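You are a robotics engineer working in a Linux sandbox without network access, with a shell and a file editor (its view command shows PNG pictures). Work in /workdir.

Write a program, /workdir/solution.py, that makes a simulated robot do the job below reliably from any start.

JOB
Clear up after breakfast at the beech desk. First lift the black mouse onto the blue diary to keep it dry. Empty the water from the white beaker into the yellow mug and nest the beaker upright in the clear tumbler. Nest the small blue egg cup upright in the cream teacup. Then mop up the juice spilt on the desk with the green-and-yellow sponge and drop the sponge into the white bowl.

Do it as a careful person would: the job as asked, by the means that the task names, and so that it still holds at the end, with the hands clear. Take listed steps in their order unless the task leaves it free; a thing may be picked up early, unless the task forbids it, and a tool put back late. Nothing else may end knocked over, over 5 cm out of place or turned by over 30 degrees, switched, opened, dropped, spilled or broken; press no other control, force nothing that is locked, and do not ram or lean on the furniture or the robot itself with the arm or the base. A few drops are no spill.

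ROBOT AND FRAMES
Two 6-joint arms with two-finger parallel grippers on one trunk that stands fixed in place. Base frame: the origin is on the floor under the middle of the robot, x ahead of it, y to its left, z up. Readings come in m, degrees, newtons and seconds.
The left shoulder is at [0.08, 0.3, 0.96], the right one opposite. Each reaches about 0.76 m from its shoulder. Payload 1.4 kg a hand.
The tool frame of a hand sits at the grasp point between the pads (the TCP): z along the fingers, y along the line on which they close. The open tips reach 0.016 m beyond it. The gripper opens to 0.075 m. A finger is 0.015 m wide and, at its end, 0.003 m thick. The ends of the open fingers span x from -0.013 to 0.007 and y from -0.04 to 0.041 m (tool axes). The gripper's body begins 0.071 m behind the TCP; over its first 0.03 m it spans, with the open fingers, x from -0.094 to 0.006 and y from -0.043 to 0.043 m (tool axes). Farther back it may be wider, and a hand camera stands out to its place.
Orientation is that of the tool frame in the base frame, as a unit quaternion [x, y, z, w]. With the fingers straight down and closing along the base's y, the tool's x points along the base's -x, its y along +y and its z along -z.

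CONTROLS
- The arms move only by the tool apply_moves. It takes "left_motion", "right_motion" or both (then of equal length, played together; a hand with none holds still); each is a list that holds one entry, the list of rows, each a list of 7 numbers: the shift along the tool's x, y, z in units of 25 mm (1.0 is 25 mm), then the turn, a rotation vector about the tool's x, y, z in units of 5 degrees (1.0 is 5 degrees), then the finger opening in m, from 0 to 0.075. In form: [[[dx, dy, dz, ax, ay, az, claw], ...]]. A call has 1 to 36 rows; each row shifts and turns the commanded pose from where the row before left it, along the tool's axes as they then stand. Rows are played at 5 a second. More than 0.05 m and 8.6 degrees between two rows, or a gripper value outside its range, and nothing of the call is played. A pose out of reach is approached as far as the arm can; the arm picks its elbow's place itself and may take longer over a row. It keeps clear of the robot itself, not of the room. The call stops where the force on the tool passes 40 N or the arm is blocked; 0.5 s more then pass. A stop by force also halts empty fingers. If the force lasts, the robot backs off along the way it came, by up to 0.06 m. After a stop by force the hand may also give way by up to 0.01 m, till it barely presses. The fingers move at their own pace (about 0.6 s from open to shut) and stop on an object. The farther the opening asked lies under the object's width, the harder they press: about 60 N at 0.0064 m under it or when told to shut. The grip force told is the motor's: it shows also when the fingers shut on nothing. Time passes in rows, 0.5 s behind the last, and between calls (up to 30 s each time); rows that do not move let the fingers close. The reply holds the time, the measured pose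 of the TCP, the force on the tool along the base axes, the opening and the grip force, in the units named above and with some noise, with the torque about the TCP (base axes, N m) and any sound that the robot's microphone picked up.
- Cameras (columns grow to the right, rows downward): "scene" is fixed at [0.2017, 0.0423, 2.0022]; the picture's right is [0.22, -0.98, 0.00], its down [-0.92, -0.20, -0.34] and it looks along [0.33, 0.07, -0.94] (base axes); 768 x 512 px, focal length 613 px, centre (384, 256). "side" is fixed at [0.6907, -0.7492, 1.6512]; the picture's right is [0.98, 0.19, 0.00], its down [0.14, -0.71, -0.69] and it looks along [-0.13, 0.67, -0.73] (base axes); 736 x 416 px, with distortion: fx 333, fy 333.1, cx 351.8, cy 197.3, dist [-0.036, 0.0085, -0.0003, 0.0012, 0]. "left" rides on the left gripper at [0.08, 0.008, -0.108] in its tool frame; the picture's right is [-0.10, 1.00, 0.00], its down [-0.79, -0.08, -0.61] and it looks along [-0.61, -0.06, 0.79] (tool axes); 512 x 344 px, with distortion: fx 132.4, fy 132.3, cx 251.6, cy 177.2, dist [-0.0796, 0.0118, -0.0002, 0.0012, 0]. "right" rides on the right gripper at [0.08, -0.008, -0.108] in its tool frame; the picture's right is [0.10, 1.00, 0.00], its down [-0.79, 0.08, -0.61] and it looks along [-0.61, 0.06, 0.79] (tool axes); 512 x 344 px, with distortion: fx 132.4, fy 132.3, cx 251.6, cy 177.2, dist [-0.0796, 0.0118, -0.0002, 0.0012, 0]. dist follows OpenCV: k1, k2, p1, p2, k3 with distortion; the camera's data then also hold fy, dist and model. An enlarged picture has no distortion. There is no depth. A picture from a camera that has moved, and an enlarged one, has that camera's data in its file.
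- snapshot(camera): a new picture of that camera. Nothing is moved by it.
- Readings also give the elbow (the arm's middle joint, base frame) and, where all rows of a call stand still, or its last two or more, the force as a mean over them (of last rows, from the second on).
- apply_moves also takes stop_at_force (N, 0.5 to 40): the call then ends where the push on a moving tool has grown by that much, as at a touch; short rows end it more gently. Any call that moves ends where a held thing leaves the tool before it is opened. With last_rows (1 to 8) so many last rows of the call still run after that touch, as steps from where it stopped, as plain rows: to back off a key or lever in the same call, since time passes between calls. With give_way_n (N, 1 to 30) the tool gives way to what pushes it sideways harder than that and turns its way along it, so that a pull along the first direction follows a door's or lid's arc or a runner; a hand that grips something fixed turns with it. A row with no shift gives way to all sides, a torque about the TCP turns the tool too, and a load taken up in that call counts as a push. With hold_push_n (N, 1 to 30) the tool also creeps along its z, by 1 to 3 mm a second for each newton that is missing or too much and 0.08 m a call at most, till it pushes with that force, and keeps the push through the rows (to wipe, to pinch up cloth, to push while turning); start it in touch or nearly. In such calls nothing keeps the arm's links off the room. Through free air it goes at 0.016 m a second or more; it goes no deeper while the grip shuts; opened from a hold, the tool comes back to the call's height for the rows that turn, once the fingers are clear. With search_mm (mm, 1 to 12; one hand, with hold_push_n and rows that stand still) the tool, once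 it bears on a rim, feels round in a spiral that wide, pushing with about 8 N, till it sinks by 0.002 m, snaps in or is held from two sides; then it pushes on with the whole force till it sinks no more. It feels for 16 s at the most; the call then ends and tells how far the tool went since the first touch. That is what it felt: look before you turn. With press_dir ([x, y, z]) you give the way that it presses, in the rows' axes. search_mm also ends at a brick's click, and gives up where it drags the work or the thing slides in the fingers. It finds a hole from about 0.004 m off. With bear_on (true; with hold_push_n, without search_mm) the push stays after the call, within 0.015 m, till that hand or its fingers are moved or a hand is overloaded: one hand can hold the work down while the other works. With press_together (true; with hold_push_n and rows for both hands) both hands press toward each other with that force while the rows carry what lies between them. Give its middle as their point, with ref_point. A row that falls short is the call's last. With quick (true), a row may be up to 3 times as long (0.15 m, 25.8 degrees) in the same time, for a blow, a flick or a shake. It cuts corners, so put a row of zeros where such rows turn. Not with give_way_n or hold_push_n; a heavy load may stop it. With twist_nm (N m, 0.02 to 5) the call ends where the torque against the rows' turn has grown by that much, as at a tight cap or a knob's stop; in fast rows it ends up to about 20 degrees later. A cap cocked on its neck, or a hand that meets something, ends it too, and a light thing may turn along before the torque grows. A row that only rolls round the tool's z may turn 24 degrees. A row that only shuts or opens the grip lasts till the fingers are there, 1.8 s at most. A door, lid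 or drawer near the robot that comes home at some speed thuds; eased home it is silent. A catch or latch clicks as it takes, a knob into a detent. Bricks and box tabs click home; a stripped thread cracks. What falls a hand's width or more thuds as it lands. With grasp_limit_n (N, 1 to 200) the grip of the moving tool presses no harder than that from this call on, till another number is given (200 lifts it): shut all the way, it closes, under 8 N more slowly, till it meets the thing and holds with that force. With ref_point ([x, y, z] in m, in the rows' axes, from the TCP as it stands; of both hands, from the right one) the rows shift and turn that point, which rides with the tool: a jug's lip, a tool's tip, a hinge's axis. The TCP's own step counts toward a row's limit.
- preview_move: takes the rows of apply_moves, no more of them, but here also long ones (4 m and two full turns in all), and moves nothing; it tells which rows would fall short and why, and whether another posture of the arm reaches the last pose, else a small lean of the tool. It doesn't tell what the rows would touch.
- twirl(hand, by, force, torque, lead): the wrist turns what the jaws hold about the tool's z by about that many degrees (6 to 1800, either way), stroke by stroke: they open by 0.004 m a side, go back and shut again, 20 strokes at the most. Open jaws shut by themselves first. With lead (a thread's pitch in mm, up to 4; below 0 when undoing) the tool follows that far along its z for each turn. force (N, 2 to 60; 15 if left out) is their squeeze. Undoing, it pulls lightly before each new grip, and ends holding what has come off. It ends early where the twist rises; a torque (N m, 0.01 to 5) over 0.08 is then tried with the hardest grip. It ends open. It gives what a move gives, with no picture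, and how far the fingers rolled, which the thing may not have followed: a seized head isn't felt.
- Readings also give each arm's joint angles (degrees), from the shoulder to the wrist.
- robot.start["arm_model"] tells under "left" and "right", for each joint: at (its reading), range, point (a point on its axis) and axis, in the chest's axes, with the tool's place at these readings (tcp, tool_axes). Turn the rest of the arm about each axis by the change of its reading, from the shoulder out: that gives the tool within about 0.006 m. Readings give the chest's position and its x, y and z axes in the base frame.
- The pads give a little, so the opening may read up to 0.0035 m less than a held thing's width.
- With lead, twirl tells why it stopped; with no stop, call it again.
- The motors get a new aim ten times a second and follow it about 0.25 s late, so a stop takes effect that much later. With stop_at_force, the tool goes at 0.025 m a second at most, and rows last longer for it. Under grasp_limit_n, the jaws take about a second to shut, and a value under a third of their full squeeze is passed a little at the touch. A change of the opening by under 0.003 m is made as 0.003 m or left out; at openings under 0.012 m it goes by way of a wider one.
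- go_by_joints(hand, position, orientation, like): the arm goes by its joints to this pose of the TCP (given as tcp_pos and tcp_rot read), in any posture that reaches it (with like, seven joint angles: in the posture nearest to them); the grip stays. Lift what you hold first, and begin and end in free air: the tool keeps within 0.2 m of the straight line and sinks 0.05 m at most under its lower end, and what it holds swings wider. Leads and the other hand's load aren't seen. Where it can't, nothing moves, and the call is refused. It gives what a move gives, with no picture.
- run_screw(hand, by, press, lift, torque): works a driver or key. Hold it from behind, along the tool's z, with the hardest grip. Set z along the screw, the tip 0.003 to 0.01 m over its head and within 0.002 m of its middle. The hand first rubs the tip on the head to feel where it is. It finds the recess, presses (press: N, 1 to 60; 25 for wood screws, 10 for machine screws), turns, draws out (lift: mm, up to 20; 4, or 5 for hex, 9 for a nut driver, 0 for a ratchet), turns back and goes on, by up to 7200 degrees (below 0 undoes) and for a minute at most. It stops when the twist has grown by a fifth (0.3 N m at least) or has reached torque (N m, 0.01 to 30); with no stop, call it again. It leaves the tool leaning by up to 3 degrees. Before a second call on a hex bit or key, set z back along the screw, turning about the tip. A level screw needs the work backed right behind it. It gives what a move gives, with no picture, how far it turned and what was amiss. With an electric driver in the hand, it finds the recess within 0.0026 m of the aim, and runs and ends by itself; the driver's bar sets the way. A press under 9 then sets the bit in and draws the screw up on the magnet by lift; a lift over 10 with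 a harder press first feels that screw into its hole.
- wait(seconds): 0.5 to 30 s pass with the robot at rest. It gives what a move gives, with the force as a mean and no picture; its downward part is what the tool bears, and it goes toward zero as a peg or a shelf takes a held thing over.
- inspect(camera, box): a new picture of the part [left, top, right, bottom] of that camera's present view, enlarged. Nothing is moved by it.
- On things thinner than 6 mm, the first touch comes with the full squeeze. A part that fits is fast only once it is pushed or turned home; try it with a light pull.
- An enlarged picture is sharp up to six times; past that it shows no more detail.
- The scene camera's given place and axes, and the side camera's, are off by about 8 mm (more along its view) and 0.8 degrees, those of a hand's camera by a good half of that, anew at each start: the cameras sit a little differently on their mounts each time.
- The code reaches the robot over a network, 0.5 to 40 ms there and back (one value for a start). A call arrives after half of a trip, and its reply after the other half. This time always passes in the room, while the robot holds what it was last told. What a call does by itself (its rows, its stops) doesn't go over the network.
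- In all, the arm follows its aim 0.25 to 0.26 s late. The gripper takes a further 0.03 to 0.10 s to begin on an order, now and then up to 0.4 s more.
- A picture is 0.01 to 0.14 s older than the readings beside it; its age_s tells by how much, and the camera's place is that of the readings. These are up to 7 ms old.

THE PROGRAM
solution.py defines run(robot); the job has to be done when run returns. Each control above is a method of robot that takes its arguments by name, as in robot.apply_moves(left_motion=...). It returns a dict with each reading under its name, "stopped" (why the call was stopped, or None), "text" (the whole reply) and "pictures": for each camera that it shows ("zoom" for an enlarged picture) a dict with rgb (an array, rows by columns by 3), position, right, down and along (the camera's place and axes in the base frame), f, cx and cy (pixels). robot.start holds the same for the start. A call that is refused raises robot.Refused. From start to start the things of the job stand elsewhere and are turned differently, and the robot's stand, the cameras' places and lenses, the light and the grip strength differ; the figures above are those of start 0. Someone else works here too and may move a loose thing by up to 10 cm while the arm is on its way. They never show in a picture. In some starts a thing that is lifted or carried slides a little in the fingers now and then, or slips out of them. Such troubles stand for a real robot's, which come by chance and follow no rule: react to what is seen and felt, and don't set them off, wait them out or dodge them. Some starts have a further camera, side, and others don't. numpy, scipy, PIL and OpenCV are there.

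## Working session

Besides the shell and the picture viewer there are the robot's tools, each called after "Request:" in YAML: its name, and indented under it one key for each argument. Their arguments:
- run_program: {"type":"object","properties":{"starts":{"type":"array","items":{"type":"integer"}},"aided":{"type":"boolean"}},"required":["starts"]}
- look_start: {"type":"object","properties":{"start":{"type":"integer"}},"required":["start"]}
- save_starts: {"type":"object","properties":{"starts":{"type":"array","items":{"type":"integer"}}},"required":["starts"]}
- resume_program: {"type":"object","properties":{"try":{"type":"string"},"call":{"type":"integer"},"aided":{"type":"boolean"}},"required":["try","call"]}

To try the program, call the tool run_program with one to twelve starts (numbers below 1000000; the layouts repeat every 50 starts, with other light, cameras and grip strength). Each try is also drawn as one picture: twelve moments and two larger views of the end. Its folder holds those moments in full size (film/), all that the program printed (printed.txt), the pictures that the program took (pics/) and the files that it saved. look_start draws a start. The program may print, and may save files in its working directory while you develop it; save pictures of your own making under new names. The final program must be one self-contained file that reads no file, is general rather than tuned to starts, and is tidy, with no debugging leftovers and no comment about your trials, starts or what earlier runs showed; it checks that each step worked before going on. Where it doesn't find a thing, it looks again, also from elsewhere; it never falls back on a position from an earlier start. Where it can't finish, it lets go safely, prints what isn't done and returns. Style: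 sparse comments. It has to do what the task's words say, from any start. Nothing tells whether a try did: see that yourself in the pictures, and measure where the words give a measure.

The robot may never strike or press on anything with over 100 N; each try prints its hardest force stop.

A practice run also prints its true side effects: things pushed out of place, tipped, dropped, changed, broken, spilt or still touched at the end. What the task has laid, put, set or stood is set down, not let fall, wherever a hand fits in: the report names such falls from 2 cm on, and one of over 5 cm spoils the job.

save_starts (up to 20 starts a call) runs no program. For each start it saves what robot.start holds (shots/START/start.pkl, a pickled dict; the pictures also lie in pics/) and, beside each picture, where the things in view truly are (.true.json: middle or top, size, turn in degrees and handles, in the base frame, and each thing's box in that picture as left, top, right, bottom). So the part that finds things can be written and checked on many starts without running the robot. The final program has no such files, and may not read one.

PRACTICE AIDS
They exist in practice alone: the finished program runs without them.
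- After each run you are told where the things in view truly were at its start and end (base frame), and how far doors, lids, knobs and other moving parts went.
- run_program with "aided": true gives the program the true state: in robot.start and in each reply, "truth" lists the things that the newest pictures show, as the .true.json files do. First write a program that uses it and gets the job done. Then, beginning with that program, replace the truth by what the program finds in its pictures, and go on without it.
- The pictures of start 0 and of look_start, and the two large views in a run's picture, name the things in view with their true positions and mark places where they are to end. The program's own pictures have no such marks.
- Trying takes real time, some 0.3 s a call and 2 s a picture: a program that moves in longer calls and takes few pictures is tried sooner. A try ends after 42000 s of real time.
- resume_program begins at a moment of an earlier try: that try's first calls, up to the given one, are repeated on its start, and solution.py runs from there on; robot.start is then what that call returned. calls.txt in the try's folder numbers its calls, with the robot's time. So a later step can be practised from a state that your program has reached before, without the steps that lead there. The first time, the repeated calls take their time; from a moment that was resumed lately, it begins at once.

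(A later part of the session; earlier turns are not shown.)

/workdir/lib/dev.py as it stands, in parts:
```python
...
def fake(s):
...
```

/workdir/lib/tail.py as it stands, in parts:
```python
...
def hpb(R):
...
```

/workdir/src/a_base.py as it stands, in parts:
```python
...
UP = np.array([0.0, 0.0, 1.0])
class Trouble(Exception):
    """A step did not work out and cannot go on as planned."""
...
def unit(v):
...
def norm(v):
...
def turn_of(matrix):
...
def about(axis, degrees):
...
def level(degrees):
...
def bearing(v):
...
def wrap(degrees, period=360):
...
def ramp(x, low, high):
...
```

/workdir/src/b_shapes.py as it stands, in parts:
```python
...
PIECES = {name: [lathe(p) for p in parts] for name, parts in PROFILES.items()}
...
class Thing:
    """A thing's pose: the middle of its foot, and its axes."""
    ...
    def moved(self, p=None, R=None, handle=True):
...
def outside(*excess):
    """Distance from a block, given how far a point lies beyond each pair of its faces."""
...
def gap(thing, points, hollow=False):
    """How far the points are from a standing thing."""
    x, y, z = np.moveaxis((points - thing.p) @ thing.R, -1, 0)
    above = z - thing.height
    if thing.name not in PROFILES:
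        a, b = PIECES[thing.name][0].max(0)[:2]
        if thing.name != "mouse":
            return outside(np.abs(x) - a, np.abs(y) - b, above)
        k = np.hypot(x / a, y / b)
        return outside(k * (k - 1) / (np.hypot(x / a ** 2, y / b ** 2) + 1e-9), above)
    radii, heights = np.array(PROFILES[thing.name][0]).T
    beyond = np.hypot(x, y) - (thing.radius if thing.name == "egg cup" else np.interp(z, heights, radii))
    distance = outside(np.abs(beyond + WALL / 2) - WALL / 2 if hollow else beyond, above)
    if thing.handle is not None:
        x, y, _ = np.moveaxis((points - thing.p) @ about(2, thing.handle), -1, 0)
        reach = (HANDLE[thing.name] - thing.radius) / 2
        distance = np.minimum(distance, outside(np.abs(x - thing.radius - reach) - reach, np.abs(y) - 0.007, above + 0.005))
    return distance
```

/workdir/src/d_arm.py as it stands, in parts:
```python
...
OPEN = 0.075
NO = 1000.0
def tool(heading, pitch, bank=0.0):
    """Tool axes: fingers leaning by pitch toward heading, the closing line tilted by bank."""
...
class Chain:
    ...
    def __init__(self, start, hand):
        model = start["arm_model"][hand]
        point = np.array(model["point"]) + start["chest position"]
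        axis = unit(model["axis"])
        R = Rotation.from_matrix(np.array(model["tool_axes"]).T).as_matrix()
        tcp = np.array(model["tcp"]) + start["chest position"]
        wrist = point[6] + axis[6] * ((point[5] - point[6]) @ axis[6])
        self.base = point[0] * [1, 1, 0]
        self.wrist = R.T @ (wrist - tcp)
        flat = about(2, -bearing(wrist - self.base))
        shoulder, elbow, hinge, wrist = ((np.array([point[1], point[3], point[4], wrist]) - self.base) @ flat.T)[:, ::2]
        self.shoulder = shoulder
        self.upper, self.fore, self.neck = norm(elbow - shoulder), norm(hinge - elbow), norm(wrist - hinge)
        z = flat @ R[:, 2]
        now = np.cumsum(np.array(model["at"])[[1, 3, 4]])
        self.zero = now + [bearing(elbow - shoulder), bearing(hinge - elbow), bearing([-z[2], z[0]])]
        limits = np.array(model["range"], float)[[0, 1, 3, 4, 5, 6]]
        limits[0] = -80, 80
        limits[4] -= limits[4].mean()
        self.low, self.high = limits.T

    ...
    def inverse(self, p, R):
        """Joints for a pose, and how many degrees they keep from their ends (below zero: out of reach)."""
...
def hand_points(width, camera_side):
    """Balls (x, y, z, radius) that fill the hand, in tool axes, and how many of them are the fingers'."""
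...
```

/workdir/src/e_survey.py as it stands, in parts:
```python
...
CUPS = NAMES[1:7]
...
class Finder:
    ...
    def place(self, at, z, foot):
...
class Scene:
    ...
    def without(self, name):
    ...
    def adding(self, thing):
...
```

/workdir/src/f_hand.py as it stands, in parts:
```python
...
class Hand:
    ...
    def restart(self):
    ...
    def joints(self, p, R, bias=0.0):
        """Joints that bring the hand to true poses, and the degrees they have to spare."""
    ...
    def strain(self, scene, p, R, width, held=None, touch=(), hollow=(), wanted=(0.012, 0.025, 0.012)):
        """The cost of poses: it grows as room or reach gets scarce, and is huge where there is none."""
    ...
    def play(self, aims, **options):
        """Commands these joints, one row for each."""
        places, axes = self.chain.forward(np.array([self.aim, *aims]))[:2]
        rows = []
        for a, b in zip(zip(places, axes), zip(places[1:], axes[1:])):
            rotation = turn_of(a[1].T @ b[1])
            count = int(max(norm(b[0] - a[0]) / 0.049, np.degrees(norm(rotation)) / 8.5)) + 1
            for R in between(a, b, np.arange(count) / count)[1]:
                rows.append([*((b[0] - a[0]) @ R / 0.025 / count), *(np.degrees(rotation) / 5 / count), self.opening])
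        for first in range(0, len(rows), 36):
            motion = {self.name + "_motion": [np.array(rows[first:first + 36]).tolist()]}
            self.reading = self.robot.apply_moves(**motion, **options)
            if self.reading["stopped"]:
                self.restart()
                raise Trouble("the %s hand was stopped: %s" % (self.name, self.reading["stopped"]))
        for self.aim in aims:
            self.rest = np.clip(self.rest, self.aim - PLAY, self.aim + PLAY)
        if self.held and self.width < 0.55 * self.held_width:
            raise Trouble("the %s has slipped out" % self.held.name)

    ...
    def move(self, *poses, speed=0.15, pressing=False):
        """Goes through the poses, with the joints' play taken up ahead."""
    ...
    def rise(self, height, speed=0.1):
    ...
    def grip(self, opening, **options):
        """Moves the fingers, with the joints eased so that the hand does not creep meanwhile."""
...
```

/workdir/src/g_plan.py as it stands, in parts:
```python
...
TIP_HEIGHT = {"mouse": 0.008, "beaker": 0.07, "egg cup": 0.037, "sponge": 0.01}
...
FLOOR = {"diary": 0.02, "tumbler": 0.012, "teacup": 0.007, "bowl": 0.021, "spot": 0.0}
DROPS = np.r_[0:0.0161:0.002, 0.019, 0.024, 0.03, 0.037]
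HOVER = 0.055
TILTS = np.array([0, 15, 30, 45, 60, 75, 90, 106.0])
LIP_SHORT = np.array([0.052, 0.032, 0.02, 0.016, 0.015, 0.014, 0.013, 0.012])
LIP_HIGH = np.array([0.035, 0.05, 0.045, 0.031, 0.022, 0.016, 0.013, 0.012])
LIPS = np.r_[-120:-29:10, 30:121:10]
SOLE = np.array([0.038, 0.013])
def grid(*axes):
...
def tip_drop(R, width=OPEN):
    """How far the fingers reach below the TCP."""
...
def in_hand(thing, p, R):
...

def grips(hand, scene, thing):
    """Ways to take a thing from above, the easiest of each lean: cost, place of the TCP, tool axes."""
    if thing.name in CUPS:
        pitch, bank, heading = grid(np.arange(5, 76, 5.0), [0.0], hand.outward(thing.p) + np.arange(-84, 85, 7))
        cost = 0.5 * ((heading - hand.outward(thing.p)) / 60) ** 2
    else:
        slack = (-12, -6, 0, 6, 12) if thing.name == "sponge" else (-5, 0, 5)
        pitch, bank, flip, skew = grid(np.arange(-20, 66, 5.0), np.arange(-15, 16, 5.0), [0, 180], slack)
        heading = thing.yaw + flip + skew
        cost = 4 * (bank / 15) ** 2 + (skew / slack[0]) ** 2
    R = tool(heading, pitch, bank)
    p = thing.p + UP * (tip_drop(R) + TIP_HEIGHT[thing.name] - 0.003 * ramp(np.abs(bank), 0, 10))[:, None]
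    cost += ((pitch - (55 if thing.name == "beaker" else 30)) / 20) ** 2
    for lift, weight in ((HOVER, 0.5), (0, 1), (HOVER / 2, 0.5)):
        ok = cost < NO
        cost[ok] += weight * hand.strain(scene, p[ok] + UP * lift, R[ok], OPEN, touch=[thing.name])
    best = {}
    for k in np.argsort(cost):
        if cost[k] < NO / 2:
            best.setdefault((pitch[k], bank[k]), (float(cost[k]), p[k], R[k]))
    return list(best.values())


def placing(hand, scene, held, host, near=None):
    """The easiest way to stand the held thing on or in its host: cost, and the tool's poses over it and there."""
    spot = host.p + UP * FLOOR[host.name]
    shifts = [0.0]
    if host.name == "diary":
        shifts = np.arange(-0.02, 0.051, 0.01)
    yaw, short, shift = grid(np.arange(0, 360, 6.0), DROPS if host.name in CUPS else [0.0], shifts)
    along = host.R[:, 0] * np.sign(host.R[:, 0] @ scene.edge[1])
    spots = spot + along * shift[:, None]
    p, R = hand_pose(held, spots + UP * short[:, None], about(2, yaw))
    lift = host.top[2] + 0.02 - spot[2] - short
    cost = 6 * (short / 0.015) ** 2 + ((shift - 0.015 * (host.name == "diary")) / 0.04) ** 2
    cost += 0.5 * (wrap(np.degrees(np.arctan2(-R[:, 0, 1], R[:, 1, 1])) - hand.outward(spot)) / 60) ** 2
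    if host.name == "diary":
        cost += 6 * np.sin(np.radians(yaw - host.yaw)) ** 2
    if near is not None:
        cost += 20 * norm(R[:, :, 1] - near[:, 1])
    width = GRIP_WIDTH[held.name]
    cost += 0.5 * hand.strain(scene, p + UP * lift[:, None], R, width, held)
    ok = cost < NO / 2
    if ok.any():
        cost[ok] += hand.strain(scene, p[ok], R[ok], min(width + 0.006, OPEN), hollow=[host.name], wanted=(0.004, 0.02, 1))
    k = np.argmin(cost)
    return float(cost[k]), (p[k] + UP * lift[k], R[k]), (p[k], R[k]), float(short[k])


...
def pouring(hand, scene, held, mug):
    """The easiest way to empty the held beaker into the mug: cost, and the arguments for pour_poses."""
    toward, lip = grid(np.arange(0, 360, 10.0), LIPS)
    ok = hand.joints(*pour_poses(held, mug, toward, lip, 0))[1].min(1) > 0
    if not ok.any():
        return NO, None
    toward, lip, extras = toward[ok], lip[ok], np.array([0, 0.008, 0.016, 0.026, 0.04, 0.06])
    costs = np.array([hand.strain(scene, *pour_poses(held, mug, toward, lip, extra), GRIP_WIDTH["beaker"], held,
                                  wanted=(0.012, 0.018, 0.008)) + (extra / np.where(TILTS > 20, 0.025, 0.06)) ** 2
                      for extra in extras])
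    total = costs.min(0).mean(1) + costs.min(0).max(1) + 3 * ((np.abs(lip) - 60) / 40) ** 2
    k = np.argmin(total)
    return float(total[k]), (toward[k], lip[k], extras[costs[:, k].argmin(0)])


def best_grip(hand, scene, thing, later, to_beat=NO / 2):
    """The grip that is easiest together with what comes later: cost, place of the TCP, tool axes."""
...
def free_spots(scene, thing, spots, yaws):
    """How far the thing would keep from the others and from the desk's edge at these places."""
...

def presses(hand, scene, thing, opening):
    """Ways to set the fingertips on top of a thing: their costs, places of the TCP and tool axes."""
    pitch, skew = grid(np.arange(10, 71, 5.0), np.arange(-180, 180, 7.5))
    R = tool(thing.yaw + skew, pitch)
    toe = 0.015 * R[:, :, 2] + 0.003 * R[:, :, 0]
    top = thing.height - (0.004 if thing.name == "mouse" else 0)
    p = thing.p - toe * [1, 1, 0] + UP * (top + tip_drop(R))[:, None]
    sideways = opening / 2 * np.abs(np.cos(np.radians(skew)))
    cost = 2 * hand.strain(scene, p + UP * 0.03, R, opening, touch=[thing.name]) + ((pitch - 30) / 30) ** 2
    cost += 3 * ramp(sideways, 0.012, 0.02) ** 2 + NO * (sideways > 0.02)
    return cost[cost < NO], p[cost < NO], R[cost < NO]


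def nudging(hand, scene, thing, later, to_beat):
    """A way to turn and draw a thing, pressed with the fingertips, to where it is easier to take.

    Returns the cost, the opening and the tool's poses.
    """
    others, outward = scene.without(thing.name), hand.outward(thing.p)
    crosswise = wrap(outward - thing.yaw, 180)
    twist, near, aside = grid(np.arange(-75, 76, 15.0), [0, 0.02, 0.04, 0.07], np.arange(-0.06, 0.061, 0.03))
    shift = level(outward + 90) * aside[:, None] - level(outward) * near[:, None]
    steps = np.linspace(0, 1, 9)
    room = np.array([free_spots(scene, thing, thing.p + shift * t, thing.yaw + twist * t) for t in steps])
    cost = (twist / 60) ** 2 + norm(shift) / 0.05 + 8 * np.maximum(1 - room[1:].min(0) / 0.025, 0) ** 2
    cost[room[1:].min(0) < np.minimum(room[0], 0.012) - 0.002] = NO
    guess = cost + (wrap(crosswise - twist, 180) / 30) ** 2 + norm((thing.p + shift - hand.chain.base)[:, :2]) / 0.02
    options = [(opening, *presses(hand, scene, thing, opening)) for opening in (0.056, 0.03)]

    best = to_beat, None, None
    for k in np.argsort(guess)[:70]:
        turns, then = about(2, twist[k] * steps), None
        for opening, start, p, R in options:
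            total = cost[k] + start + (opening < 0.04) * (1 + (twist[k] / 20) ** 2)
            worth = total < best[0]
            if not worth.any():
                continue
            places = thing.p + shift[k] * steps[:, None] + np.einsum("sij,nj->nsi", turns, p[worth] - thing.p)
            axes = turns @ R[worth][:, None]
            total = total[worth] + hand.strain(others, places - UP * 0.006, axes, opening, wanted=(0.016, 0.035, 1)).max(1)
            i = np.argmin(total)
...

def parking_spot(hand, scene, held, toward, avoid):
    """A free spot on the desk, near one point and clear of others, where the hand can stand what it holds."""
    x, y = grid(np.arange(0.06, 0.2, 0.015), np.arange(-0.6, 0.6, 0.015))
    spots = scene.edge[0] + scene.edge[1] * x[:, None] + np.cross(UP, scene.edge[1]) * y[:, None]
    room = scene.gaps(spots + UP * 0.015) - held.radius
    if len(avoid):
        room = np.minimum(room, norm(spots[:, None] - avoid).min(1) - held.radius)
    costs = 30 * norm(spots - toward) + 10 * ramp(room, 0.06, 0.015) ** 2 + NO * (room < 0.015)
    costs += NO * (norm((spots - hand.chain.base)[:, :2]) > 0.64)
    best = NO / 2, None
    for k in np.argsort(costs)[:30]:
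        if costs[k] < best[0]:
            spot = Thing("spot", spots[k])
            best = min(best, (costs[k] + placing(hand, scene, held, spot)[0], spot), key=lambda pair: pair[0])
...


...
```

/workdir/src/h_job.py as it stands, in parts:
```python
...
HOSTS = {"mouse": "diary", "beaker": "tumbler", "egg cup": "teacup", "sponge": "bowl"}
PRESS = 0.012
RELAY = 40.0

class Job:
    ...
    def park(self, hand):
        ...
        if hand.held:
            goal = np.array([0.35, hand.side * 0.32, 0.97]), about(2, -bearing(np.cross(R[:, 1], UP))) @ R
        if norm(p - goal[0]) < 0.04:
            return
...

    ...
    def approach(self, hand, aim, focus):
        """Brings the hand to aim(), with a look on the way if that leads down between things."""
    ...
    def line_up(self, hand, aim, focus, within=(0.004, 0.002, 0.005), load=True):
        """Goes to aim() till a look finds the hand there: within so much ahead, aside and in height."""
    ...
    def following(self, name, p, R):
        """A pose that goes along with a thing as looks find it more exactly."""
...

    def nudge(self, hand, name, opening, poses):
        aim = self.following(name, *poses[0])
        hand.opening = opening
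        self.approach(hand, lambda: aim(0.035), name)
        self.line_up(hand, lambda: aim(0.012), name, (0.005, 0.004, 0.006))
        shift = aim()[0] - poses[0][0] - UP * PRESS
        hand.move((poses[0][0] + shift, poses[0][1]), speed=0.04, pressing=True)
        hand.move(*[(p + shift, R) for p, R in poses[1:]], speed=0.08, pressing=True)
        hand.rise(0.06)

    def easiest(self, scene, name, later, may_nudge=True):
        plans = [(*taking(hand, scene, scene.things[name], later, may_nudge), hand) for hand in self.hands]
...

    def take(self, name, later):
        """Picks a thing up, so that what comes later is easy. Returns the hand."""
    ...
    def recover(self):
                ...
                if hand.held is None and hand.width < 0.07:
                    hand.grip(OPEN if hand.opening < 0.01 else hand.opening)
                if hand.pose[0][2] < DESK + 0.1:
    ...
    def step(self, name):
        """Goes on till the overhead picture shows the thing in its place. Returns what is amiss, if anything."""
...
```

View /workdir/view/a.png

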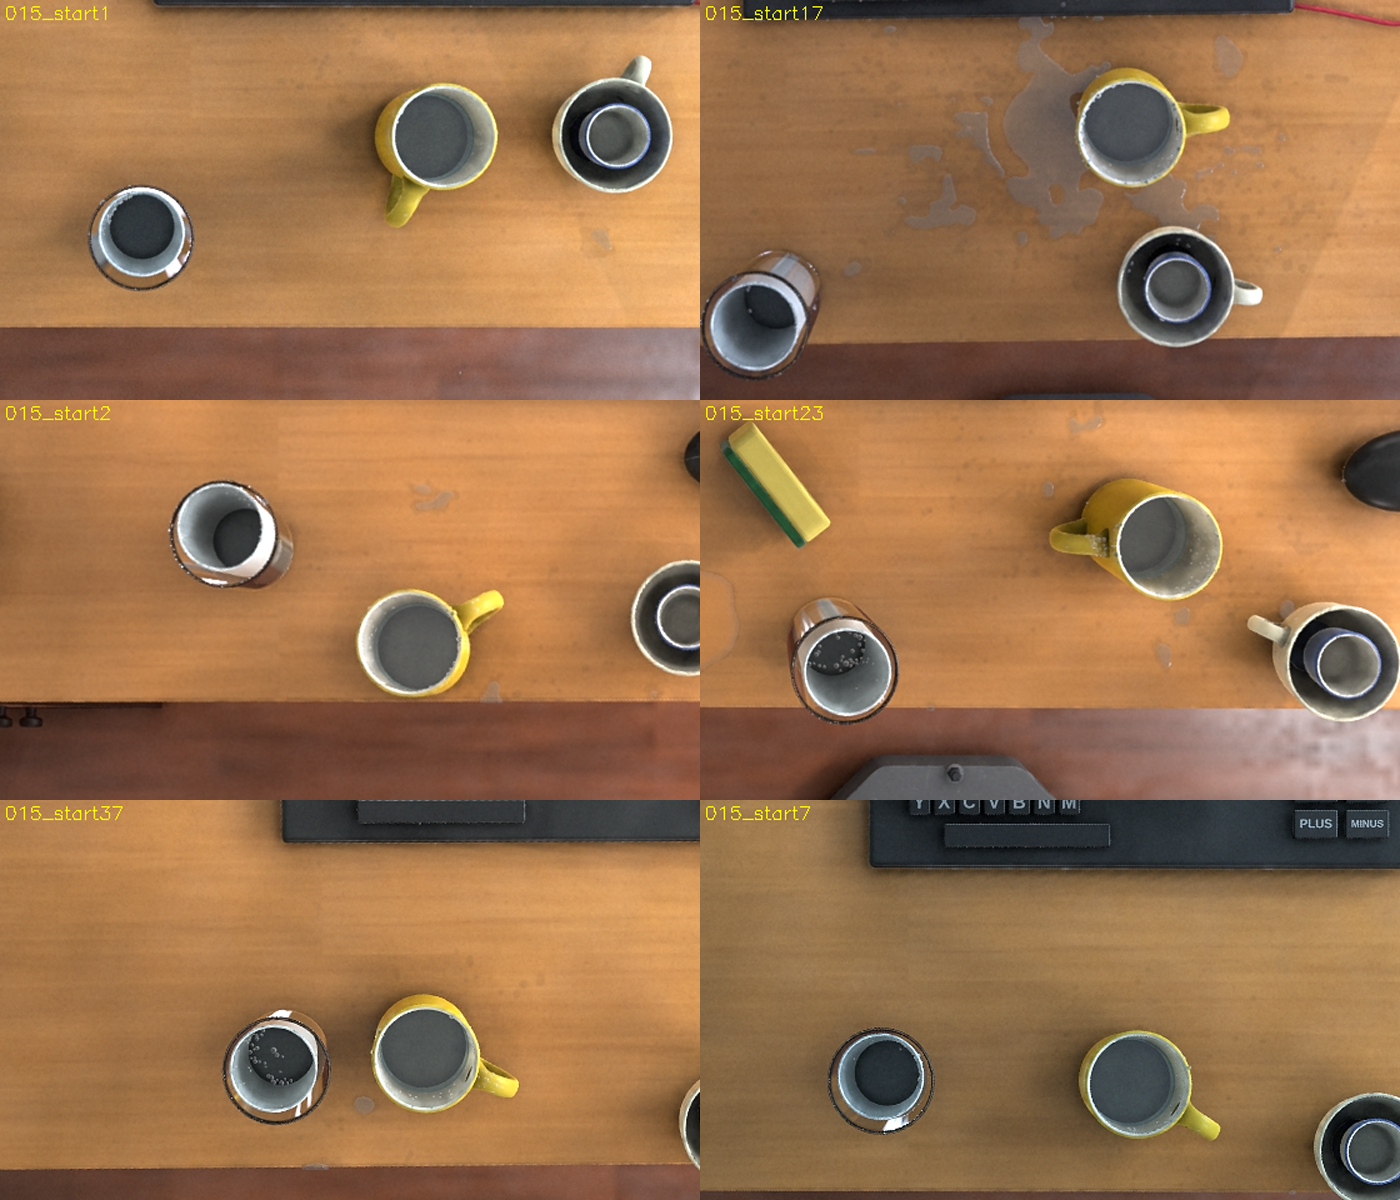

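```bash
cd /workdir; export OMP_NUM_THREADS=1; cat > /tmp/d.py <<'E'
import sys; sys.path.insert(0,'/workdir/lib'); from dev import *
for s in map(int,sys.argv[1:]):
    sc,L,Rr=fake(s); T=sc.things; T['mouse']=T['mouse'].moved(T['diary'].p+UP*.02,T['diary'].R)
    job=Job.__new__(Job); job.poured=False; job.hands=[L,Rr]
    c,g,_,H=job.easiest(sc,'beaker',job.effort); held=in_hand(T['beaker'],*g); o=sc.without('beaker')
    pc,pl=pouring(H,o,held,T['mug'])
    line='%2d %s c%4.1f p%2.0f pour%4.1f lip%4.0f ex%s'%(s,H.name[0],c,hpb(g[1])[1],pc,pl[1],(pl[2][3:]*1000).astype(int))
    for H in (L,Rr):
        best=(99,)
        for pitch in (45,55,65,75):
            R=tool(0,pitch); p=UP*(tip_drop(R)+TIP_HEIGHT['beaker']); held=in_hand(Thing('beaker',[0,0,0]),p,R)
            pc,pl=pouring(H,o,held,T['mug'])
            if pc<best[0]: best=(pc,pitch,pl,placing(H,o,held,T['tumbler'])[0])
        line+=' | %s r%.0f '%(H.name[0],1000*norm((T['mug'].p-H.chain.base)[:2]))+('--' if best[0]==99 else '%4.1f p%d lip%4.0f ex%d tum%.0f'%(best[0],best[1],best[2][1],best[2][2][3:].max()*1000,min(best[3],99)))
    if c>5: print(line,flush=True)
E
seq 0 39 | xargs -P 2 -n 5 python3 /tmp/d.py | sort -n
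```

```text
 0 l c 5.4 p65 pour 0.3 lip  50 ex[0 0 8 8 8] | l r598  0.2 p75 lip -60 ex8 tum5 | r r589  0.2 p75 lip  60 ex8 tum99
 1 l c 6.1 p75 pour 0.2 lip  60 ex[0 8 8 8 8] | l r659  0.2 p75 lip  60 ex8 tum5 | r r694  0.8 p75 lip -70 ex16 tum99
 2 l c 5.8 p65 pour 0.3 lip -50 ex[0 0 8 8 8] | l r546  0.2 p75 lip -60 ex8 tum5 | r r610  0.2 p75 lip -60 ex8 tum99
 3 l c 5.8 p65 pour 0.5 lip  60 ex[ 0  0  8  8 16] | l r645  0.2 p75 lip  60 ex8 tum5 | r r583  0.2 p75 lip -60 ex8 tum5
 4 l c 7.4 p60 pour 2.0 lip -70 ex[ 0  0  8  8 26] | l r655  0.2 p75 lip  60 ex8 tum5 | r r617  0.2 p75 lip -60 ex8 tum5
 5 l c 5.5 p65 pour 0.3 lip  50 ex[0 0 8 8 8] | l r551  0.2 p75 lip  60 ex8 tum5 | r r582  0.2 p75 lip -60 ex8 tum5
 6 r c 8.1 p70 pour 0.3 lip -50 ex[0 0 8 8 8] | l r560  0.2 p75 lip  60 ex8 tum5 | r r591  0.2 p75 lip -60 ex8 tum5
 7 l c 6.7 p55 pour 1.2 lip -50 ex[ 0  0  8  8 16] | l r550  0.2 p75 lip -60 ex8 tum5 | r r604  0.2 p75 lip -60 ex8 tum99
 8 l c 5.7 p55 pour 0.7 lip  50 ex[ 0  0  8  8 16] | l r532  0.2 p75 lip  60 ex8 tum5 | r r614  0.2 p75 lip  60 ex8 tum5
 9 r c 6.2 p60 pour 0.7 lip  50 ex[ 0  0  8  8 16] | l r608  0.2 p75 lip  60 ex8 tum5 | r r522  0.2 p75 lip  60 ex8 tum5
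10 l c21.0 p70 pour 7.6 lip -80 ex[ 0  0  8 16 26] | l r714  4.1 p75 lip -80 ex26 tum5 | r r630  0.3 p75 lip  60 ex8 tum5
11 r c 6.4 p55 pour 0.7 lip -50 ex[ 0  0  8  8 16] | l r557  0.2 p75 lip  60 ex8 tum5 | r r525  0.2 p75 lip -60 ex8 tum5
12 l c 6.9 p55 pour 1.9 lip  70 ex[ 0  0  8 16 26] | l r580  0.2 p75 lip  60 ex8 tum5 | r r536  0.2 p75 lip  60 ex8 tum5
13 l c 5.9 p70 pour 0.5 lip  60 ex[ 0  0  8  8 16] | l r657  0.4 p75 lip  60 ex8 tum5 | r r663  0.2 p75 lip -60 ex8 tum99
14 l c 5.5 p65 pour 0.3 lip  50 ex[0 0 8 8 8] | l r540  0.2 p75 lip -60 ex8 tum5 | r r623  0.2 p75 lip -60 ex8 tum8
15 l c 8.3 p70 pour 1.2 lip -70 ex[ 0  8  8  8 16] | l r672  0.7 p75 lip -70 ex16 tum5 | r r588  0.3 p75 lip  60 ex8 tum5
16 l c 5.6 p65 pour 0.5 lip -60 ex[ 0  0  8  8 16] | l r584  0.2 p75 lip -60 ex8 tum5 | r r532  0.2 p75 lip -60 ex8 tum5
17 l c11.9 p75 pour 3.1 lip  80 ex[ 0  0  8 16 26] | l r714  3.1 p75 lip  80 ex26 tum5 | r r679  0.7 p75 lip -70 ex16 tum7
18 l c 6.0 p70 pour 0.6 lip  60 ex[ 0  0  8  8 16] | l r659  0.2 p75 lip  60 ex8 tum5 | r r637  0.2 p75 lip -60 ex8 tum99
19 l c 6.6 p65 pour 1.1 lip  50 ex[ 0  0  8  8 16] | l r469  0.2 p75 lip  60 ex8 tum5 | r r614  0.2 p75 lip  60 ex8 tum9
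20 l c 5.6 p55 pour 0.7 lip -50 ex[ 0  0  8  8 16] | l r525  0.2 p75 lip -60 ex8 tum5 | r r548  0.2 p75 lip  60 ex8 tum6
21 l c 5.7 p55 pour 0.7 lip  50 ex[ 0  0  8  8 16] | l r580  0.2 p75 lip  60 ex8 tum5 | r r559  0.2 p75 lip -60 ex8 tum5
22 l c 8.3 p65 pour 0.3 lip -50 ex[0 0 8 8 8] | l r561  0.2 p75 lip -60 ex8 tum5 | r r571  0.2 p75 lip  60 ex8 tum5
23 l c 6.6 p70 pour 1.0 lip -70 ex[ 0  8  8  8 16] | l r663  0.7 p75 lip -70 ex16 tum5 | r r673  0.7 p75 lip  70 ex16 tum99
24 l c 6.4 p70 pour 1.0 lip -70 ex[ 0  8  8  8 16] | l r679  0.7 p75 lip -70 ex16 tum5 | r r641  0.2 p75 lip  60 ex8 tum99
25 l c 5.6 p65 pour 0.6 lip -60 ex[ 0  0  8  8 16] | l r640  0.2 p75 lip -60 ex8 tum5 | r r613  0.2 p75 lip -60 ex8 tum99
26 l c 5.8 p65 pour 0.5 lip  60 ex[ 0  0  8  8 16] | l r635  0.2 p75 lip  60 ex8 tum5 | r r612  0.2 p75 lip  60 ex8 tum5
27 l c 5.6 p65 pour 0.3 lip -50 ex[0 0 8 8 8] | l r478  0.2 p75 lip -60 ex8 tum5 | r r611  0.2 p75 lip -60 ex8 tum99
28 l c 5.5 p65 pour 0.3 lip -50 ex[0 0 8 8 8] | l r518  0.2 p75 lip  60 ex8 tum5 | r r552  0.2 p75 lip  60 ex8 tum5
29 l c 5.6 p55 pour 0.7 lip  50 ex[ 0  0  8  8 16] | l r526  0.2 p75 lip  60 ex8 tum5 | r r600  0.2 p75 lip -60 ex8 tum99
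30 r c 5.5 p65 pour 0.3 lip -50 ex[0 0 8 8 8] | l r495  0.2 p75 lip -60 ex8 tum5 | r r587  0.2 p75 lip -60 ex8 tum5
31 l c 9.8 p75 pour 0.7 lip -70 ex[ 0  8  8  8 16] | l r686  0.7 p75 lip -70 ex16 tum5 | r r694  1.3 p75 lip  70 ex16 tum5
32 l c 5.4 p65 pour 0.3 lip  50 ex[0 0 8 8 8] | l r585  0.2 p75 lip  60 ex8 tum5 | r r633  0.2 p75 lip -60 ex8 tum99
33 l c 5.7 p55 pour 0.8 lip -50 ex[16  8  8  8 16] | l r536  0.2 p75 lip  60 ex8 tum5 | r r517  0.2 p75 lip -60 ex8 tum5
34 l c 6.5 p65 pour 0.5 lip -60 ex[ 0  0  8  8 16] | l r619  0.2 p75 lip  60 ex8 tum5 | r r594  0.2 p75 lip  60 ex8 tum7
35 l c 5.8 p55 pour 0.7 lip -50 ex[ 0  0  8  8 16] | l r510  0.2 p75 lip  60 ex8 tum5 | r r553  0.2 p75 lip  60 ex8 tum99
36 l c 6.5 p60 pour 1.4 lip -60 ex[ 0  0  8  8 16] | l r583  0.2 p75 lip  60 ex8 tum5 | r r505  0.2 p75 lip  60 ex8 tum5
37 r c11.0 p75 pour 0.2 lip  60 ex[0 8 8 8 8] | l r540  0.2 p75 lip -60 ex8 tum5 | r r638  0.2 p75 lip  60 ex8 tum5
38 l c 5.7 p55 pour 0.7 lip -50 ex[ 0  0  8  8 16] | l r558  0.2 p75 lip -60 ex8 tum5 | r r552  0.2 p75 lip  60 ex8 tum5
39 r c 9.7 p65 pour 1.7 lip  70 ex[ 0  8  8  8 26] | l r749 -- | r r666  0.4 p75 lip  60 ex8 tum5
```

```bash
cd /workdir; export OMP_NUM_THREADS=1; cat lib/ed.py; cp -r src /tmp/src_015; cat > /tmp/e.py <<'E'
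import sys; sys.path.insert(0,'/workdir/lib'); from dev import *
sc,L,Rr=fake(3); print(L.chain.upper,L.chain.fore,L.chain.neck,L.chain.wrist,L.chain.shoulder,L.chain.base)
for pitch in (15,30,45,55,65,75):
    print(pitch,[L.chain.inverse(np.array([x,.32,.97]),tool(0,pitch))[0][1:4].round(0) for x in (.29,.32,.35,.38,.41,.44)])
E
python3 /tmp/e.py
```

```text
def sub(path,a,b,new):
    path='/workdir/'+path; s=open(path).read(); i=s.index(a); j=s.index(b,i) if b else len(s); open(path,'w').write(s[:i]+new+s[j:])
def rep(path,old,new):
    path='/workdir/'+path; s=open(path).read(); assert s.count(old)==1,(path,old,s.count(old)); open(path,'w').write(s.replace(old,new))
0.26394645045880943 0.25229367035737754 0.07404100787716965 [-0.044 -0.    -0.166] [0.02 0.96] [0.06 0.3  0.  ]
15 [array([-13., 118.,  61.]), array([ -7., 113.,  59.]), array([ -0., 106.,  59.]), array([  6., 100.,  59.]), array([13., 92., 60.]), array([20., 83., 62.])]
30 [array([-28., 130.,  48.]), array([-21., 126.,  45.]), array([-14., 121.,  43.]), array([ -7., 116.,  41.]), array([ -1., 110.,  41.]), array([  6., 103.,  41.])]
45 [array([-43., 143.,  35.]), array([-35., 140.,  30.]), array([-27., 136.,  26.]), array([-19., 132.,  23.]), array([-12., 127.,  21.]), array([ -5., 121.,  19.])]
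55 [array([-53., 151.,  27.]), array([-44., 149.,  20.]), array([-35., 146.,  14.]), array([-26., 142.,   9.]), array([-19., 138.,   6.]), array([-11., 132.,   4.])]
65 [array([-64., 160.,  20.]), array([-53., 158.,  10.]), array([-42., 156.,   1.]), array([-32., 152.,  -5.]), array([-23., 148., -10.]), array([-15., 143., -13.])]
75 [array([-76., 168.,  13.]), array([-61., 168.,  -1.]), array([-47., 166., -14.]), array([-35., 162., -23.]), array([-24., 158., -29.]), array([-15., 153., -32.])]
```

```bash
cd /workdir; export OMP_NUM_THREADS=1; cat > /tmp/p1.py <<'E'
import sys; sys.path.insert(0,'/workdir/lib'); from ed import *
rep('src/d_arm.py',"        limits[0] = -80, 80\n","        limits[0], limits[1, 0] = (-80, 80), -45\n")
rep('src/b_shapes.py','''        k = np.hypot(x / a, y / b)
        return outside(k * (k - 1) / (np.hypot(x / a ** 2, y / b ** 2) + 1e-9), above)
''','''        half = np.array([a, b, thing.height / 2])
        scaled = np.stack([x, y, np.maximum(z - half[2], 0)], -1) / half
        return norm(scaled) * (norm(scaled) - 1) / (norm(scaled / half) + 1e-9)
''')
rep('src/f_hand.py','''            if self.reading["stopped"]:
                self.restart()
                raise Trouble("the %s hand was stopped: %s" % (self.name, self.reading["stopped"]))
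''','''            if self.reading["stopped"] or "out of reach" in self.reading["text"]:
                self.restart()
                raise Trouble("the %s hand was stopped: %s" % (self.name, self.reading["stopped"] or "out of reach"))
''')
rep('src/h_job.py','''            goal = np.array([0.35, hand.side * 0.32, 0.97]), about(2, -bearing(np.cross(R[:, 1], UP))) @ R
''','''            R = about(2, -bearing(np.cross(R[:, 1], UP))) @ R
            places = np.array([[x, hand.side * 0.32, 0.97] for x in np.arange(0.31, 0.45, 0.02)])
            goal = places[np.argmax(np.minimum(hand.joints(places, R)[1], 8))], R
''')

sub('src/g_plan.py','def grips(','def placing(','''def centred(hand, thing, p, R):
    """Shifts poses along the closing line till both open fingers keep as far from the thing, and tells how far."""
    balls, fingers = hand_points(OPEN, hand.side)
    gaps = gap(thing, p[:, None] + balls[:fingers, :3] @ R.swapaxes(1, 2)) - balls[:fingers, 3]
    first, second = gaps.reshape(len(p), 2, -1).min(2).T
    return p + unit(R[:, :, 1] * [1, 1, 0]) * (first - second)[:, None] / 2, (first + second) / 2


def grips(hand, scene, thing):
    """Ways to take a thing from above, the easiest of each lean: cost, place of the TCP, tool axes."""
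    if thing.name in CUPS:
        pitch, bank, heading = grid(np.arange(5, 76, 5.0), [0.0], hand.outward(thing.p) + np.arange(-84, 85, 7))
        cost = 0.5 * ((heading - hand.outward(thing.p)) / 60) ** 2
    else:
        pitch, bank, flip, skew = grid(np.arange(-20, 66, 5.0), np.arange(-10, 11, 5.0), [0, 180], np.arange(-8, 9, 4))
        heading = thing.yaw + flip + skew
        cost = 2 * (bank / 10) ** 2 + (skew / 8) ** 2
    R = tool(heading, pitch, bank)
    p = thing.p + UP * (tip_drop(R) + TIP_HEIGHT[thing.name] - 0.003 * ramp(np.abs(bank), 0, 10))[:, None]
    if thing.name == "beaker":
        # Held by the fingers' ends, it pours past them.
        p -= level(heading) * 0.007 * ramp(pitch, 20, 50)[:, None]
    elif thing.name not in CUPS:
        p, room = centred(hand, thing, p, R)
        cost += 5 * ramp(room, 0.005, 0.003) ** 2 + NO * (room < 0.003)
    cost += ((pitch - (55 if thing.name == "beaker" else 30)) / 20) ** 2
    for lift, weight in ((HOVER, 0.5), (0, 1), (HOVER / 2, 0.5)):
        ok = cost < NO
        cost[ok] += weight * hand.strain(scene, p[ok] + UP * lift, R[ok], OPEN, touch=[thing.name])
    best = {}
    for k in np.argsort(cost):
        if cost[k] < NO / 2:
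            best.setdefault((pitch[k], bank[k]), (float(cost[k]), p[k], R[k]))
    return list(best.values())


''')
rep('src/g_plan.py',"3 * ((np.abs(lip) - 60) / 40) ** 2","np.interp(np.abs(lip), [30, 45, 60, 70, 80, 90], [1, 0, 1, 3.5, 14, 35])")
rep('src/g_plan.py',"LIPS = np.r_[-120:-29:10, 30:121:10]","LIPS = np.r_[-90:-29:7.5, 30:91:7.5]")

sub('src/g_plan.py','def presses(','def parking_spot(','''def presses(hand, scene, thing, opening):
    """Ways to set the fingertips on top of a thing: their costs, places of the TCP and tool axes."""
    pitch, skew = grid(np.arange(10, 71, 5.0), np.arange(-180, 180, 7.5))
    R = tool(thing.yaw + skew, pitch)
    toe = 0.015 * R[:, :, 2] + 0.003 * R[:, :, 0]
    p = thing.p - toe * [1, 1, 0] + UP * (thing.height + tip_drop(R))[:, None]
    sideways = opening / 2 * np.abs(np.cos(np.radians(skew)))
    cost = 2 * hand.strain(scene, p + UP * 0.03, R, opening, touch=[thing.name]) + ((pitch - 30) / 30) ** 2
    cost += 3 * ramp(sideways, 0.012, 0.02) ** 2 + NO * (sideways > 0.02)
    return cost[cost < NO], p[cost < NO], R[cost < NO]


def crowding(scene, thing, spots, yaws):
    """The cost of pushing a thing past the others, along ways given step by step."""
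    room = np.array([free_spots(scene, thing, *step) for step in zip(spots, yaws)])
    least = np.minimum.accumulate(room[1:])
    return 8 * np.maximum(1 - least / 0.025, 0) ** 2 + NO * (least < np.minimum(room[0], 0.012) - 0.002)


def dragging(hand, scene, thing, later, to_beat):
    """A way to turn and draw a soft thing, pressed with the fingertips, to where it is easier to take.

    Returns the cost, the opening and the tool's poses, the first of them clear of the thing.
    """
    others, outward = scene.without(thing.name), hand.outward(thing.p)
    crosswise = wrap(outward - thing.yaw, 180)
    twist, near, aside = grid(np.arange(-75, 76, 15.0), [0, 0.02, 0.04, 0.07, 0.1], np.arange(-0.06, 0.061, 0.03))
    shift = level(outward + 90) * aside[:, None] - level(outward) * near[:, None]
    steps = np.linspace(0, 1, 9)
    cost = (twist / 60) ** 2 + norm(shift) / 0.05
    cost += crowding(scene, thing, thing.p + shift * steps[:, None, None], thing.yaw + twist * steps[:, None])[-1]
    guess = cost + (wrap(crosswise - twist, 180) / 30) ** 2 + norm((thing.p + shift - hand.chain.base)[:, :2]) / 0.02
    options = [(opening, *presses(hand, scene, thing, opening)) for opening in (0.056, 0.03)]

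    best = to_beat, None, None
    for k in np.argsort(guess)[:90]:
        turns, then = about(2, twist[k] * steps), None
        for opening, start, p, R in options:
            total = cost[k] + start + (opening < 0.04) * (1 + (twist[k] / 20) ** 2)
            worth = total < best[0]
            if not worth.any():
                continue
            places = thing.p + shift[k] * steps[:, None] + np.einsum("sij,nj->nsi", turns, p[worth] - thing.p)
            axes = turns @ R[worth][:, None]
            total = total[worth] + hand.strain(others, places - UP * 0.006, axes, opening, wanted=(0.016, 0.035, 1)).max(1)
            i = np.argmin(total)
            if total[i] < best[0] and then is None:
                there = thing.moved(thing.p + SLIP * shift[k], about(2, SLIP * twist[k]) @ thing.R)
                then = best_grip(hand, others.adding(there), there, later, best[0] - cost[k])[0]
            if then is not None and total[i] + then < best[0]:
                poses = [(places[i, 0] + UP * PRESS, axes[i, 0]), *zip(places[i] - UP * PRESS, axes[i])]
                best = total[i] + then, opening, poses
    return best


def turning(hand, scene, thing, later, to_beat):
    """A way to turn the mouse, with shut fingers that push one end round. Returns what dragging returns."""
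    heading, pitch, roll = grid(hand.outward(thing.p) + np.arange(-60, 61, 15), np.arange(15, 66, 7.5), np.arange(-90, 91, 30))
    R = tool(heading, pitch) @ about(2, roll)
    balls, fingers = hand_points(SHUT, hand.side)
    tips = balls[:fingers, :3] @ R.swapaxes(1, 2)
    behind = UP * (0.009 + tip_drop(R, SHUT))[:, None] - 0.014 * R[:, :, 2] * [1, 1, 0]
    ease = ((pitch - 30) / 30) ** 2 + (roll / 90) ** 2 + 0.5 * ((heading - hand.outward(thing.p)) / 60) ** 2
    twists, standoffs = np.arange(0, 91, 10.0), np.arange(0, 0.021, 0.002)
    half, best = PIECES[thing.name][0].max(0) * [1, 1, 0], (to_beat, None, None)
    for angle in (45.0, 135.0, -45.0, -135.0):
        spot, normal = half * level(angle), unit(half[[1, 0, 2]] * level(angle))
        sense = np.sign(np.cross(normal, spot)[2])
        pivot = thing.p + thing.R @ np.cross(normal, UP) * sense * PIVOT
        stages = [thing.moved(pivot + T @ (thing.p - pivot), T @ thing.R) for T in about(2, sense * twists)]
        crowded = crowding(scene, thing, [stage.p[None] for stage in stages], [[stage.yaw] for stage in stages])[:, 0]
        then = [min(best_grip(hand, scene.adding(stage), stage, later, 25)[0], 25) for stage in stages]
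        worst, path = np.zeros(len(R)), []
        for k, stage in enumerate(stages[:-1]):
            out = stage.R @ normal
            p = stage.p + stage.R @ spot + behind + out * standoffs[:, None, None]
            clear = (gap(stage, p[:, :, None] + tips) - balls[:fingers, 3]).min(2) > 0
            path.append(p[clear.argmax(0), np.arange(len(R))])
            cost = hand.strain(scene.adding(stage), path[k], R, SHUT, touch=[thing.name])
            worst = np.maximum(worst, cost + (standoffs[clear.argmax(0)] / 0.01) ** 2 + NO * ~clear.any(0))
            if k == 0:
                start = path[0] + out * 0.009
                for lift in (0, 0.035):
                    worst = np.maximum(worst, hand.strain(scene, start + UP * lift, R, SHUT, touch=[thing.name]))
            elif then[k] < 25:
                i = np.argmin(ease + worst)
                total = ease[i] + worst[i] + crowded[k - 1] + twists[k] / 60 + np.dot(then[k - 1:k + 2], [0.15, 0.7, 0.15])
                if total < best[0]:
                    best = total, SHUT, [(place[i], R[i]) for place in (start, *path, path[k] + out * 0.004)]
    return best


def taking(hand, scene, thing, later, may_nudge=True):
    """The easier of a grip and a nudge: the cost, then the grip's pose or else the nudge's opening and poses."""
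    cost, p, R = best_grip(hand, scene, thing, later)
    if may_nudge and cost > 7 and thing.name not in CUPS and norm((thing.p - hand.chain.base)[:2]) < 0.8:
        easier, opening, poses = (turning if thing.name == "mouse" else dragging)(hand, scene, thing, later, cost - 1)
        if poses:
            return easier, None, (opening, poses)
    return cost, (p, R), None


''')
rep('src/g_plan.py',"HOVER = 0.055\n","HOVER = 0.055\nPRESS, SLIP = 0.012, 0.88\nSHUT, PIVOT = 0.005, 0.015\n")
rep('src/h_job.py',"PRESS = 0.012\n","")
sub('src/h_job.py','    def nudge(','    def easiest(','''    def nudge(self, hand, name, opening, poses):
        aim = self.following(name, *poses[0])
        hand.opening = opening
        self.approach(hand, lambda: aim(0.035), name)
        self.line_up(hand, aim, name, (0.005, 0.004, 0.005))
        shift = aim()[0] - poses[0][0]
        hand.move((poses[1][0] + shift, poses[1][1]), speed=0.04, pressing=True)
        hand.move(*[(p + shift, R) for p, R in poses[2:]], speed=0.07, pressing=True)
        hand.rise(0.06)

''')
rep('src/h_job.py',"hand.grip(OPEN if hand.opening < 0.01 else hand.opening)","hand.grip(hand.opening or OPEN)")
E
python3 /tmp/p1.py
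cat > tools/plan_all.py <<'E'
import sys; sys.path.insert(0,'/workdir/lib'); from dev import *
import time
for s in map(int,sys.argv[1:]):
    sc,L,Rr=fake(s); T=sc.things; line=''; t0=time.time()
    job=Job.__new__(Job); job.poured=False; job.hands=[L,Rr]
    for n,host in HOSTS.items():
        def desc(sc):
            c,g,nu,H=job.easiest(sc,n,job.effort); txt='%s %4.1f'%(H.name[0],c)
            if g and g[0] is not None:
                txt+=' p%2.0f b%.0f'%hpb(g[1])[1:]
                if n=='beaker': txt+=' lip%.0f'%(pouring(H,sc.without(n),in_hand(T[n],*g),T['mug'])[1] or (0,999))[1]
            if nu:
                ps=nu[1]; R=ps[0][1]; txt+=' N o%.0f p%.0f tw%3.0f d%2.0f'%(nu[0]*1000,np.degrees(np.arccos(-R[2,2])),wrap(hpb(ps[-1][1])[0]-hpb(R)[0]) if n=='sponge' else 10*(len(ps)-3),norm((ps[-1][0]-ps[0][0])[:2])*1000)
                if n=='mouse': txt+=' h%.0f roll%.0f out%.0f'%(bearing(R[:,2])-H.outward(T[n].p),np.degrees(turn_of(tool(bearing(R[:,2]),np.degrees(np.arccos(-R[2,2]))).T@R)[2]),1000*(ps[0][0]-T[n].p)@level(H.outward(T[n].p)))
            return c,txt
        c,txt=desc(sc)
        if c>10 and n=='mouse': txt+=' [no egg: %s]'%desc(sc.without('egg cup'))[1]
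        if c>7.5 or 'tw' in txt: line+=' | %s %s'%(n[:3],txt)
        T[n]=T[n].moved(T[host].p+UP*FLOOR[host],T[host].R)
    if line: print(s,line,'%.0fs'%(time.time()-t0),flush=True)
E
seq 0 39 | xargs -P 2 -n 5 python3 tools/plan_all.py | sort -n
```

```text
0  | spo l  4.8 N o56 p55 tw 45 d98 5s
1  | mou r  8.2 N o5 p38 tw 60 d68 h-15 roll90 out-40 | spo l 17.4 N o56 p60 tw 60 d63 6s
2  | mou l 500.0 [no egg: r 12.2 N o5 p60 tw 80 d95 h15 roll60 out30] | spo l 12.9 N o56 p60 tw-30 d106 6s
4  | spo l 11.0 N o30 p55 tw  0 d76 6s
6  | bea r  7.9 p70 b0 lip-45 | spo l  3.5 N o56 p50 tw 45 d68 4s
7  | spo l 13.0 N o56 p35 tw 45 d68 4s
9  | mou r  3.3 N o5 p38 tw 60 d68 h15 roll0 out-43 5s
10  | mou r  5.4 N o5 p45 tw 30 d40 h0 roll0 out-4 | bea l 29.7 p70 b0 lip-75 | spo l  5.7 N o30 p55 tw  0 d100 4s
11  | mou r  3.4 N o5 p38 tw 70 d76 h0 roll-60 out-38 | spo l  1.2 N o56 p45 tw-30 d18 7s
13  | spo l  1.8 N o56 p40 tw-60 d21 4s
14  | mou r  2.9 N o5 p38 tw 40 d50 h0 roll0 out-37 | spo l  6.6 N o56 p50 tw-60 d102 8s
15  | mou r  5.4 N o5 p38 tw 30 d37 h30 roll30 out-52 | bea l  8.1 p70 b0 lip60 | spo l  2.7 N o56 p50 tw-30 d76 4s
17  | bea l 16.7 p75 b0 lip68 | spo l  6.3 N o56 p55 tw-30 d76 4s
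18  | spo l  4.8 N o56 p50 tw 60 d96 3s
20  | spo l  1.6 N o56 p45 tw-45 d 6 4s
22  | mou r  4.3 N o5 p30 tw 20 d24 h30 roll60 out-56 4s
23  | mou r 22.9 N o5 p52 tw 40 d46 h45 roll-30 out-40 [no egg: r  9.8 N o5 p60 tw 70 d84 h15 roll60 out26] | spo l 26.5 N o56 p60 tw 45 d110 7s
26  | mou r  4.1 N o5 p38 tw 60 d72 h0 roll-60 out20 | spo l  3.1 N o56 p50 tw 45 d68 6s
28  | spo l  3.0 N o56 p45 tw-45 d66 4s
30  | mou r  2.3 N o5 p45 tw 40 d48 h-0 roll-0 out-34 | spo l  5.2 N o56 p50 tw 60 d103 7s
31  | mou r  3.1 N o5 p30 tw 30 d38 h15 roll-30 out-43 | bea l 11.1 p75 b0 lip-60 | spo l  2.5 N o56 p50 tw-45 d38 4s
35  | mou r  2.7 N o5 p45 tw 70 d78 h0 roll0 out-52 5s
37  | mou r  3.3 N o5 p38 tw 70 d76 h0 roll-60 out-47 | bea r  9.6 p75 b0 lip52 | spo l  3.6 N o56 p50 tw 45 d111 5s
39  | mou r  8.2 N o5 p52 tw 80 d86 h-15 roll30 out-49 | bea r 12.0 p60 b0 lip68 | spo l  5.0 N o56 p55 tw 60 d96 5s
```

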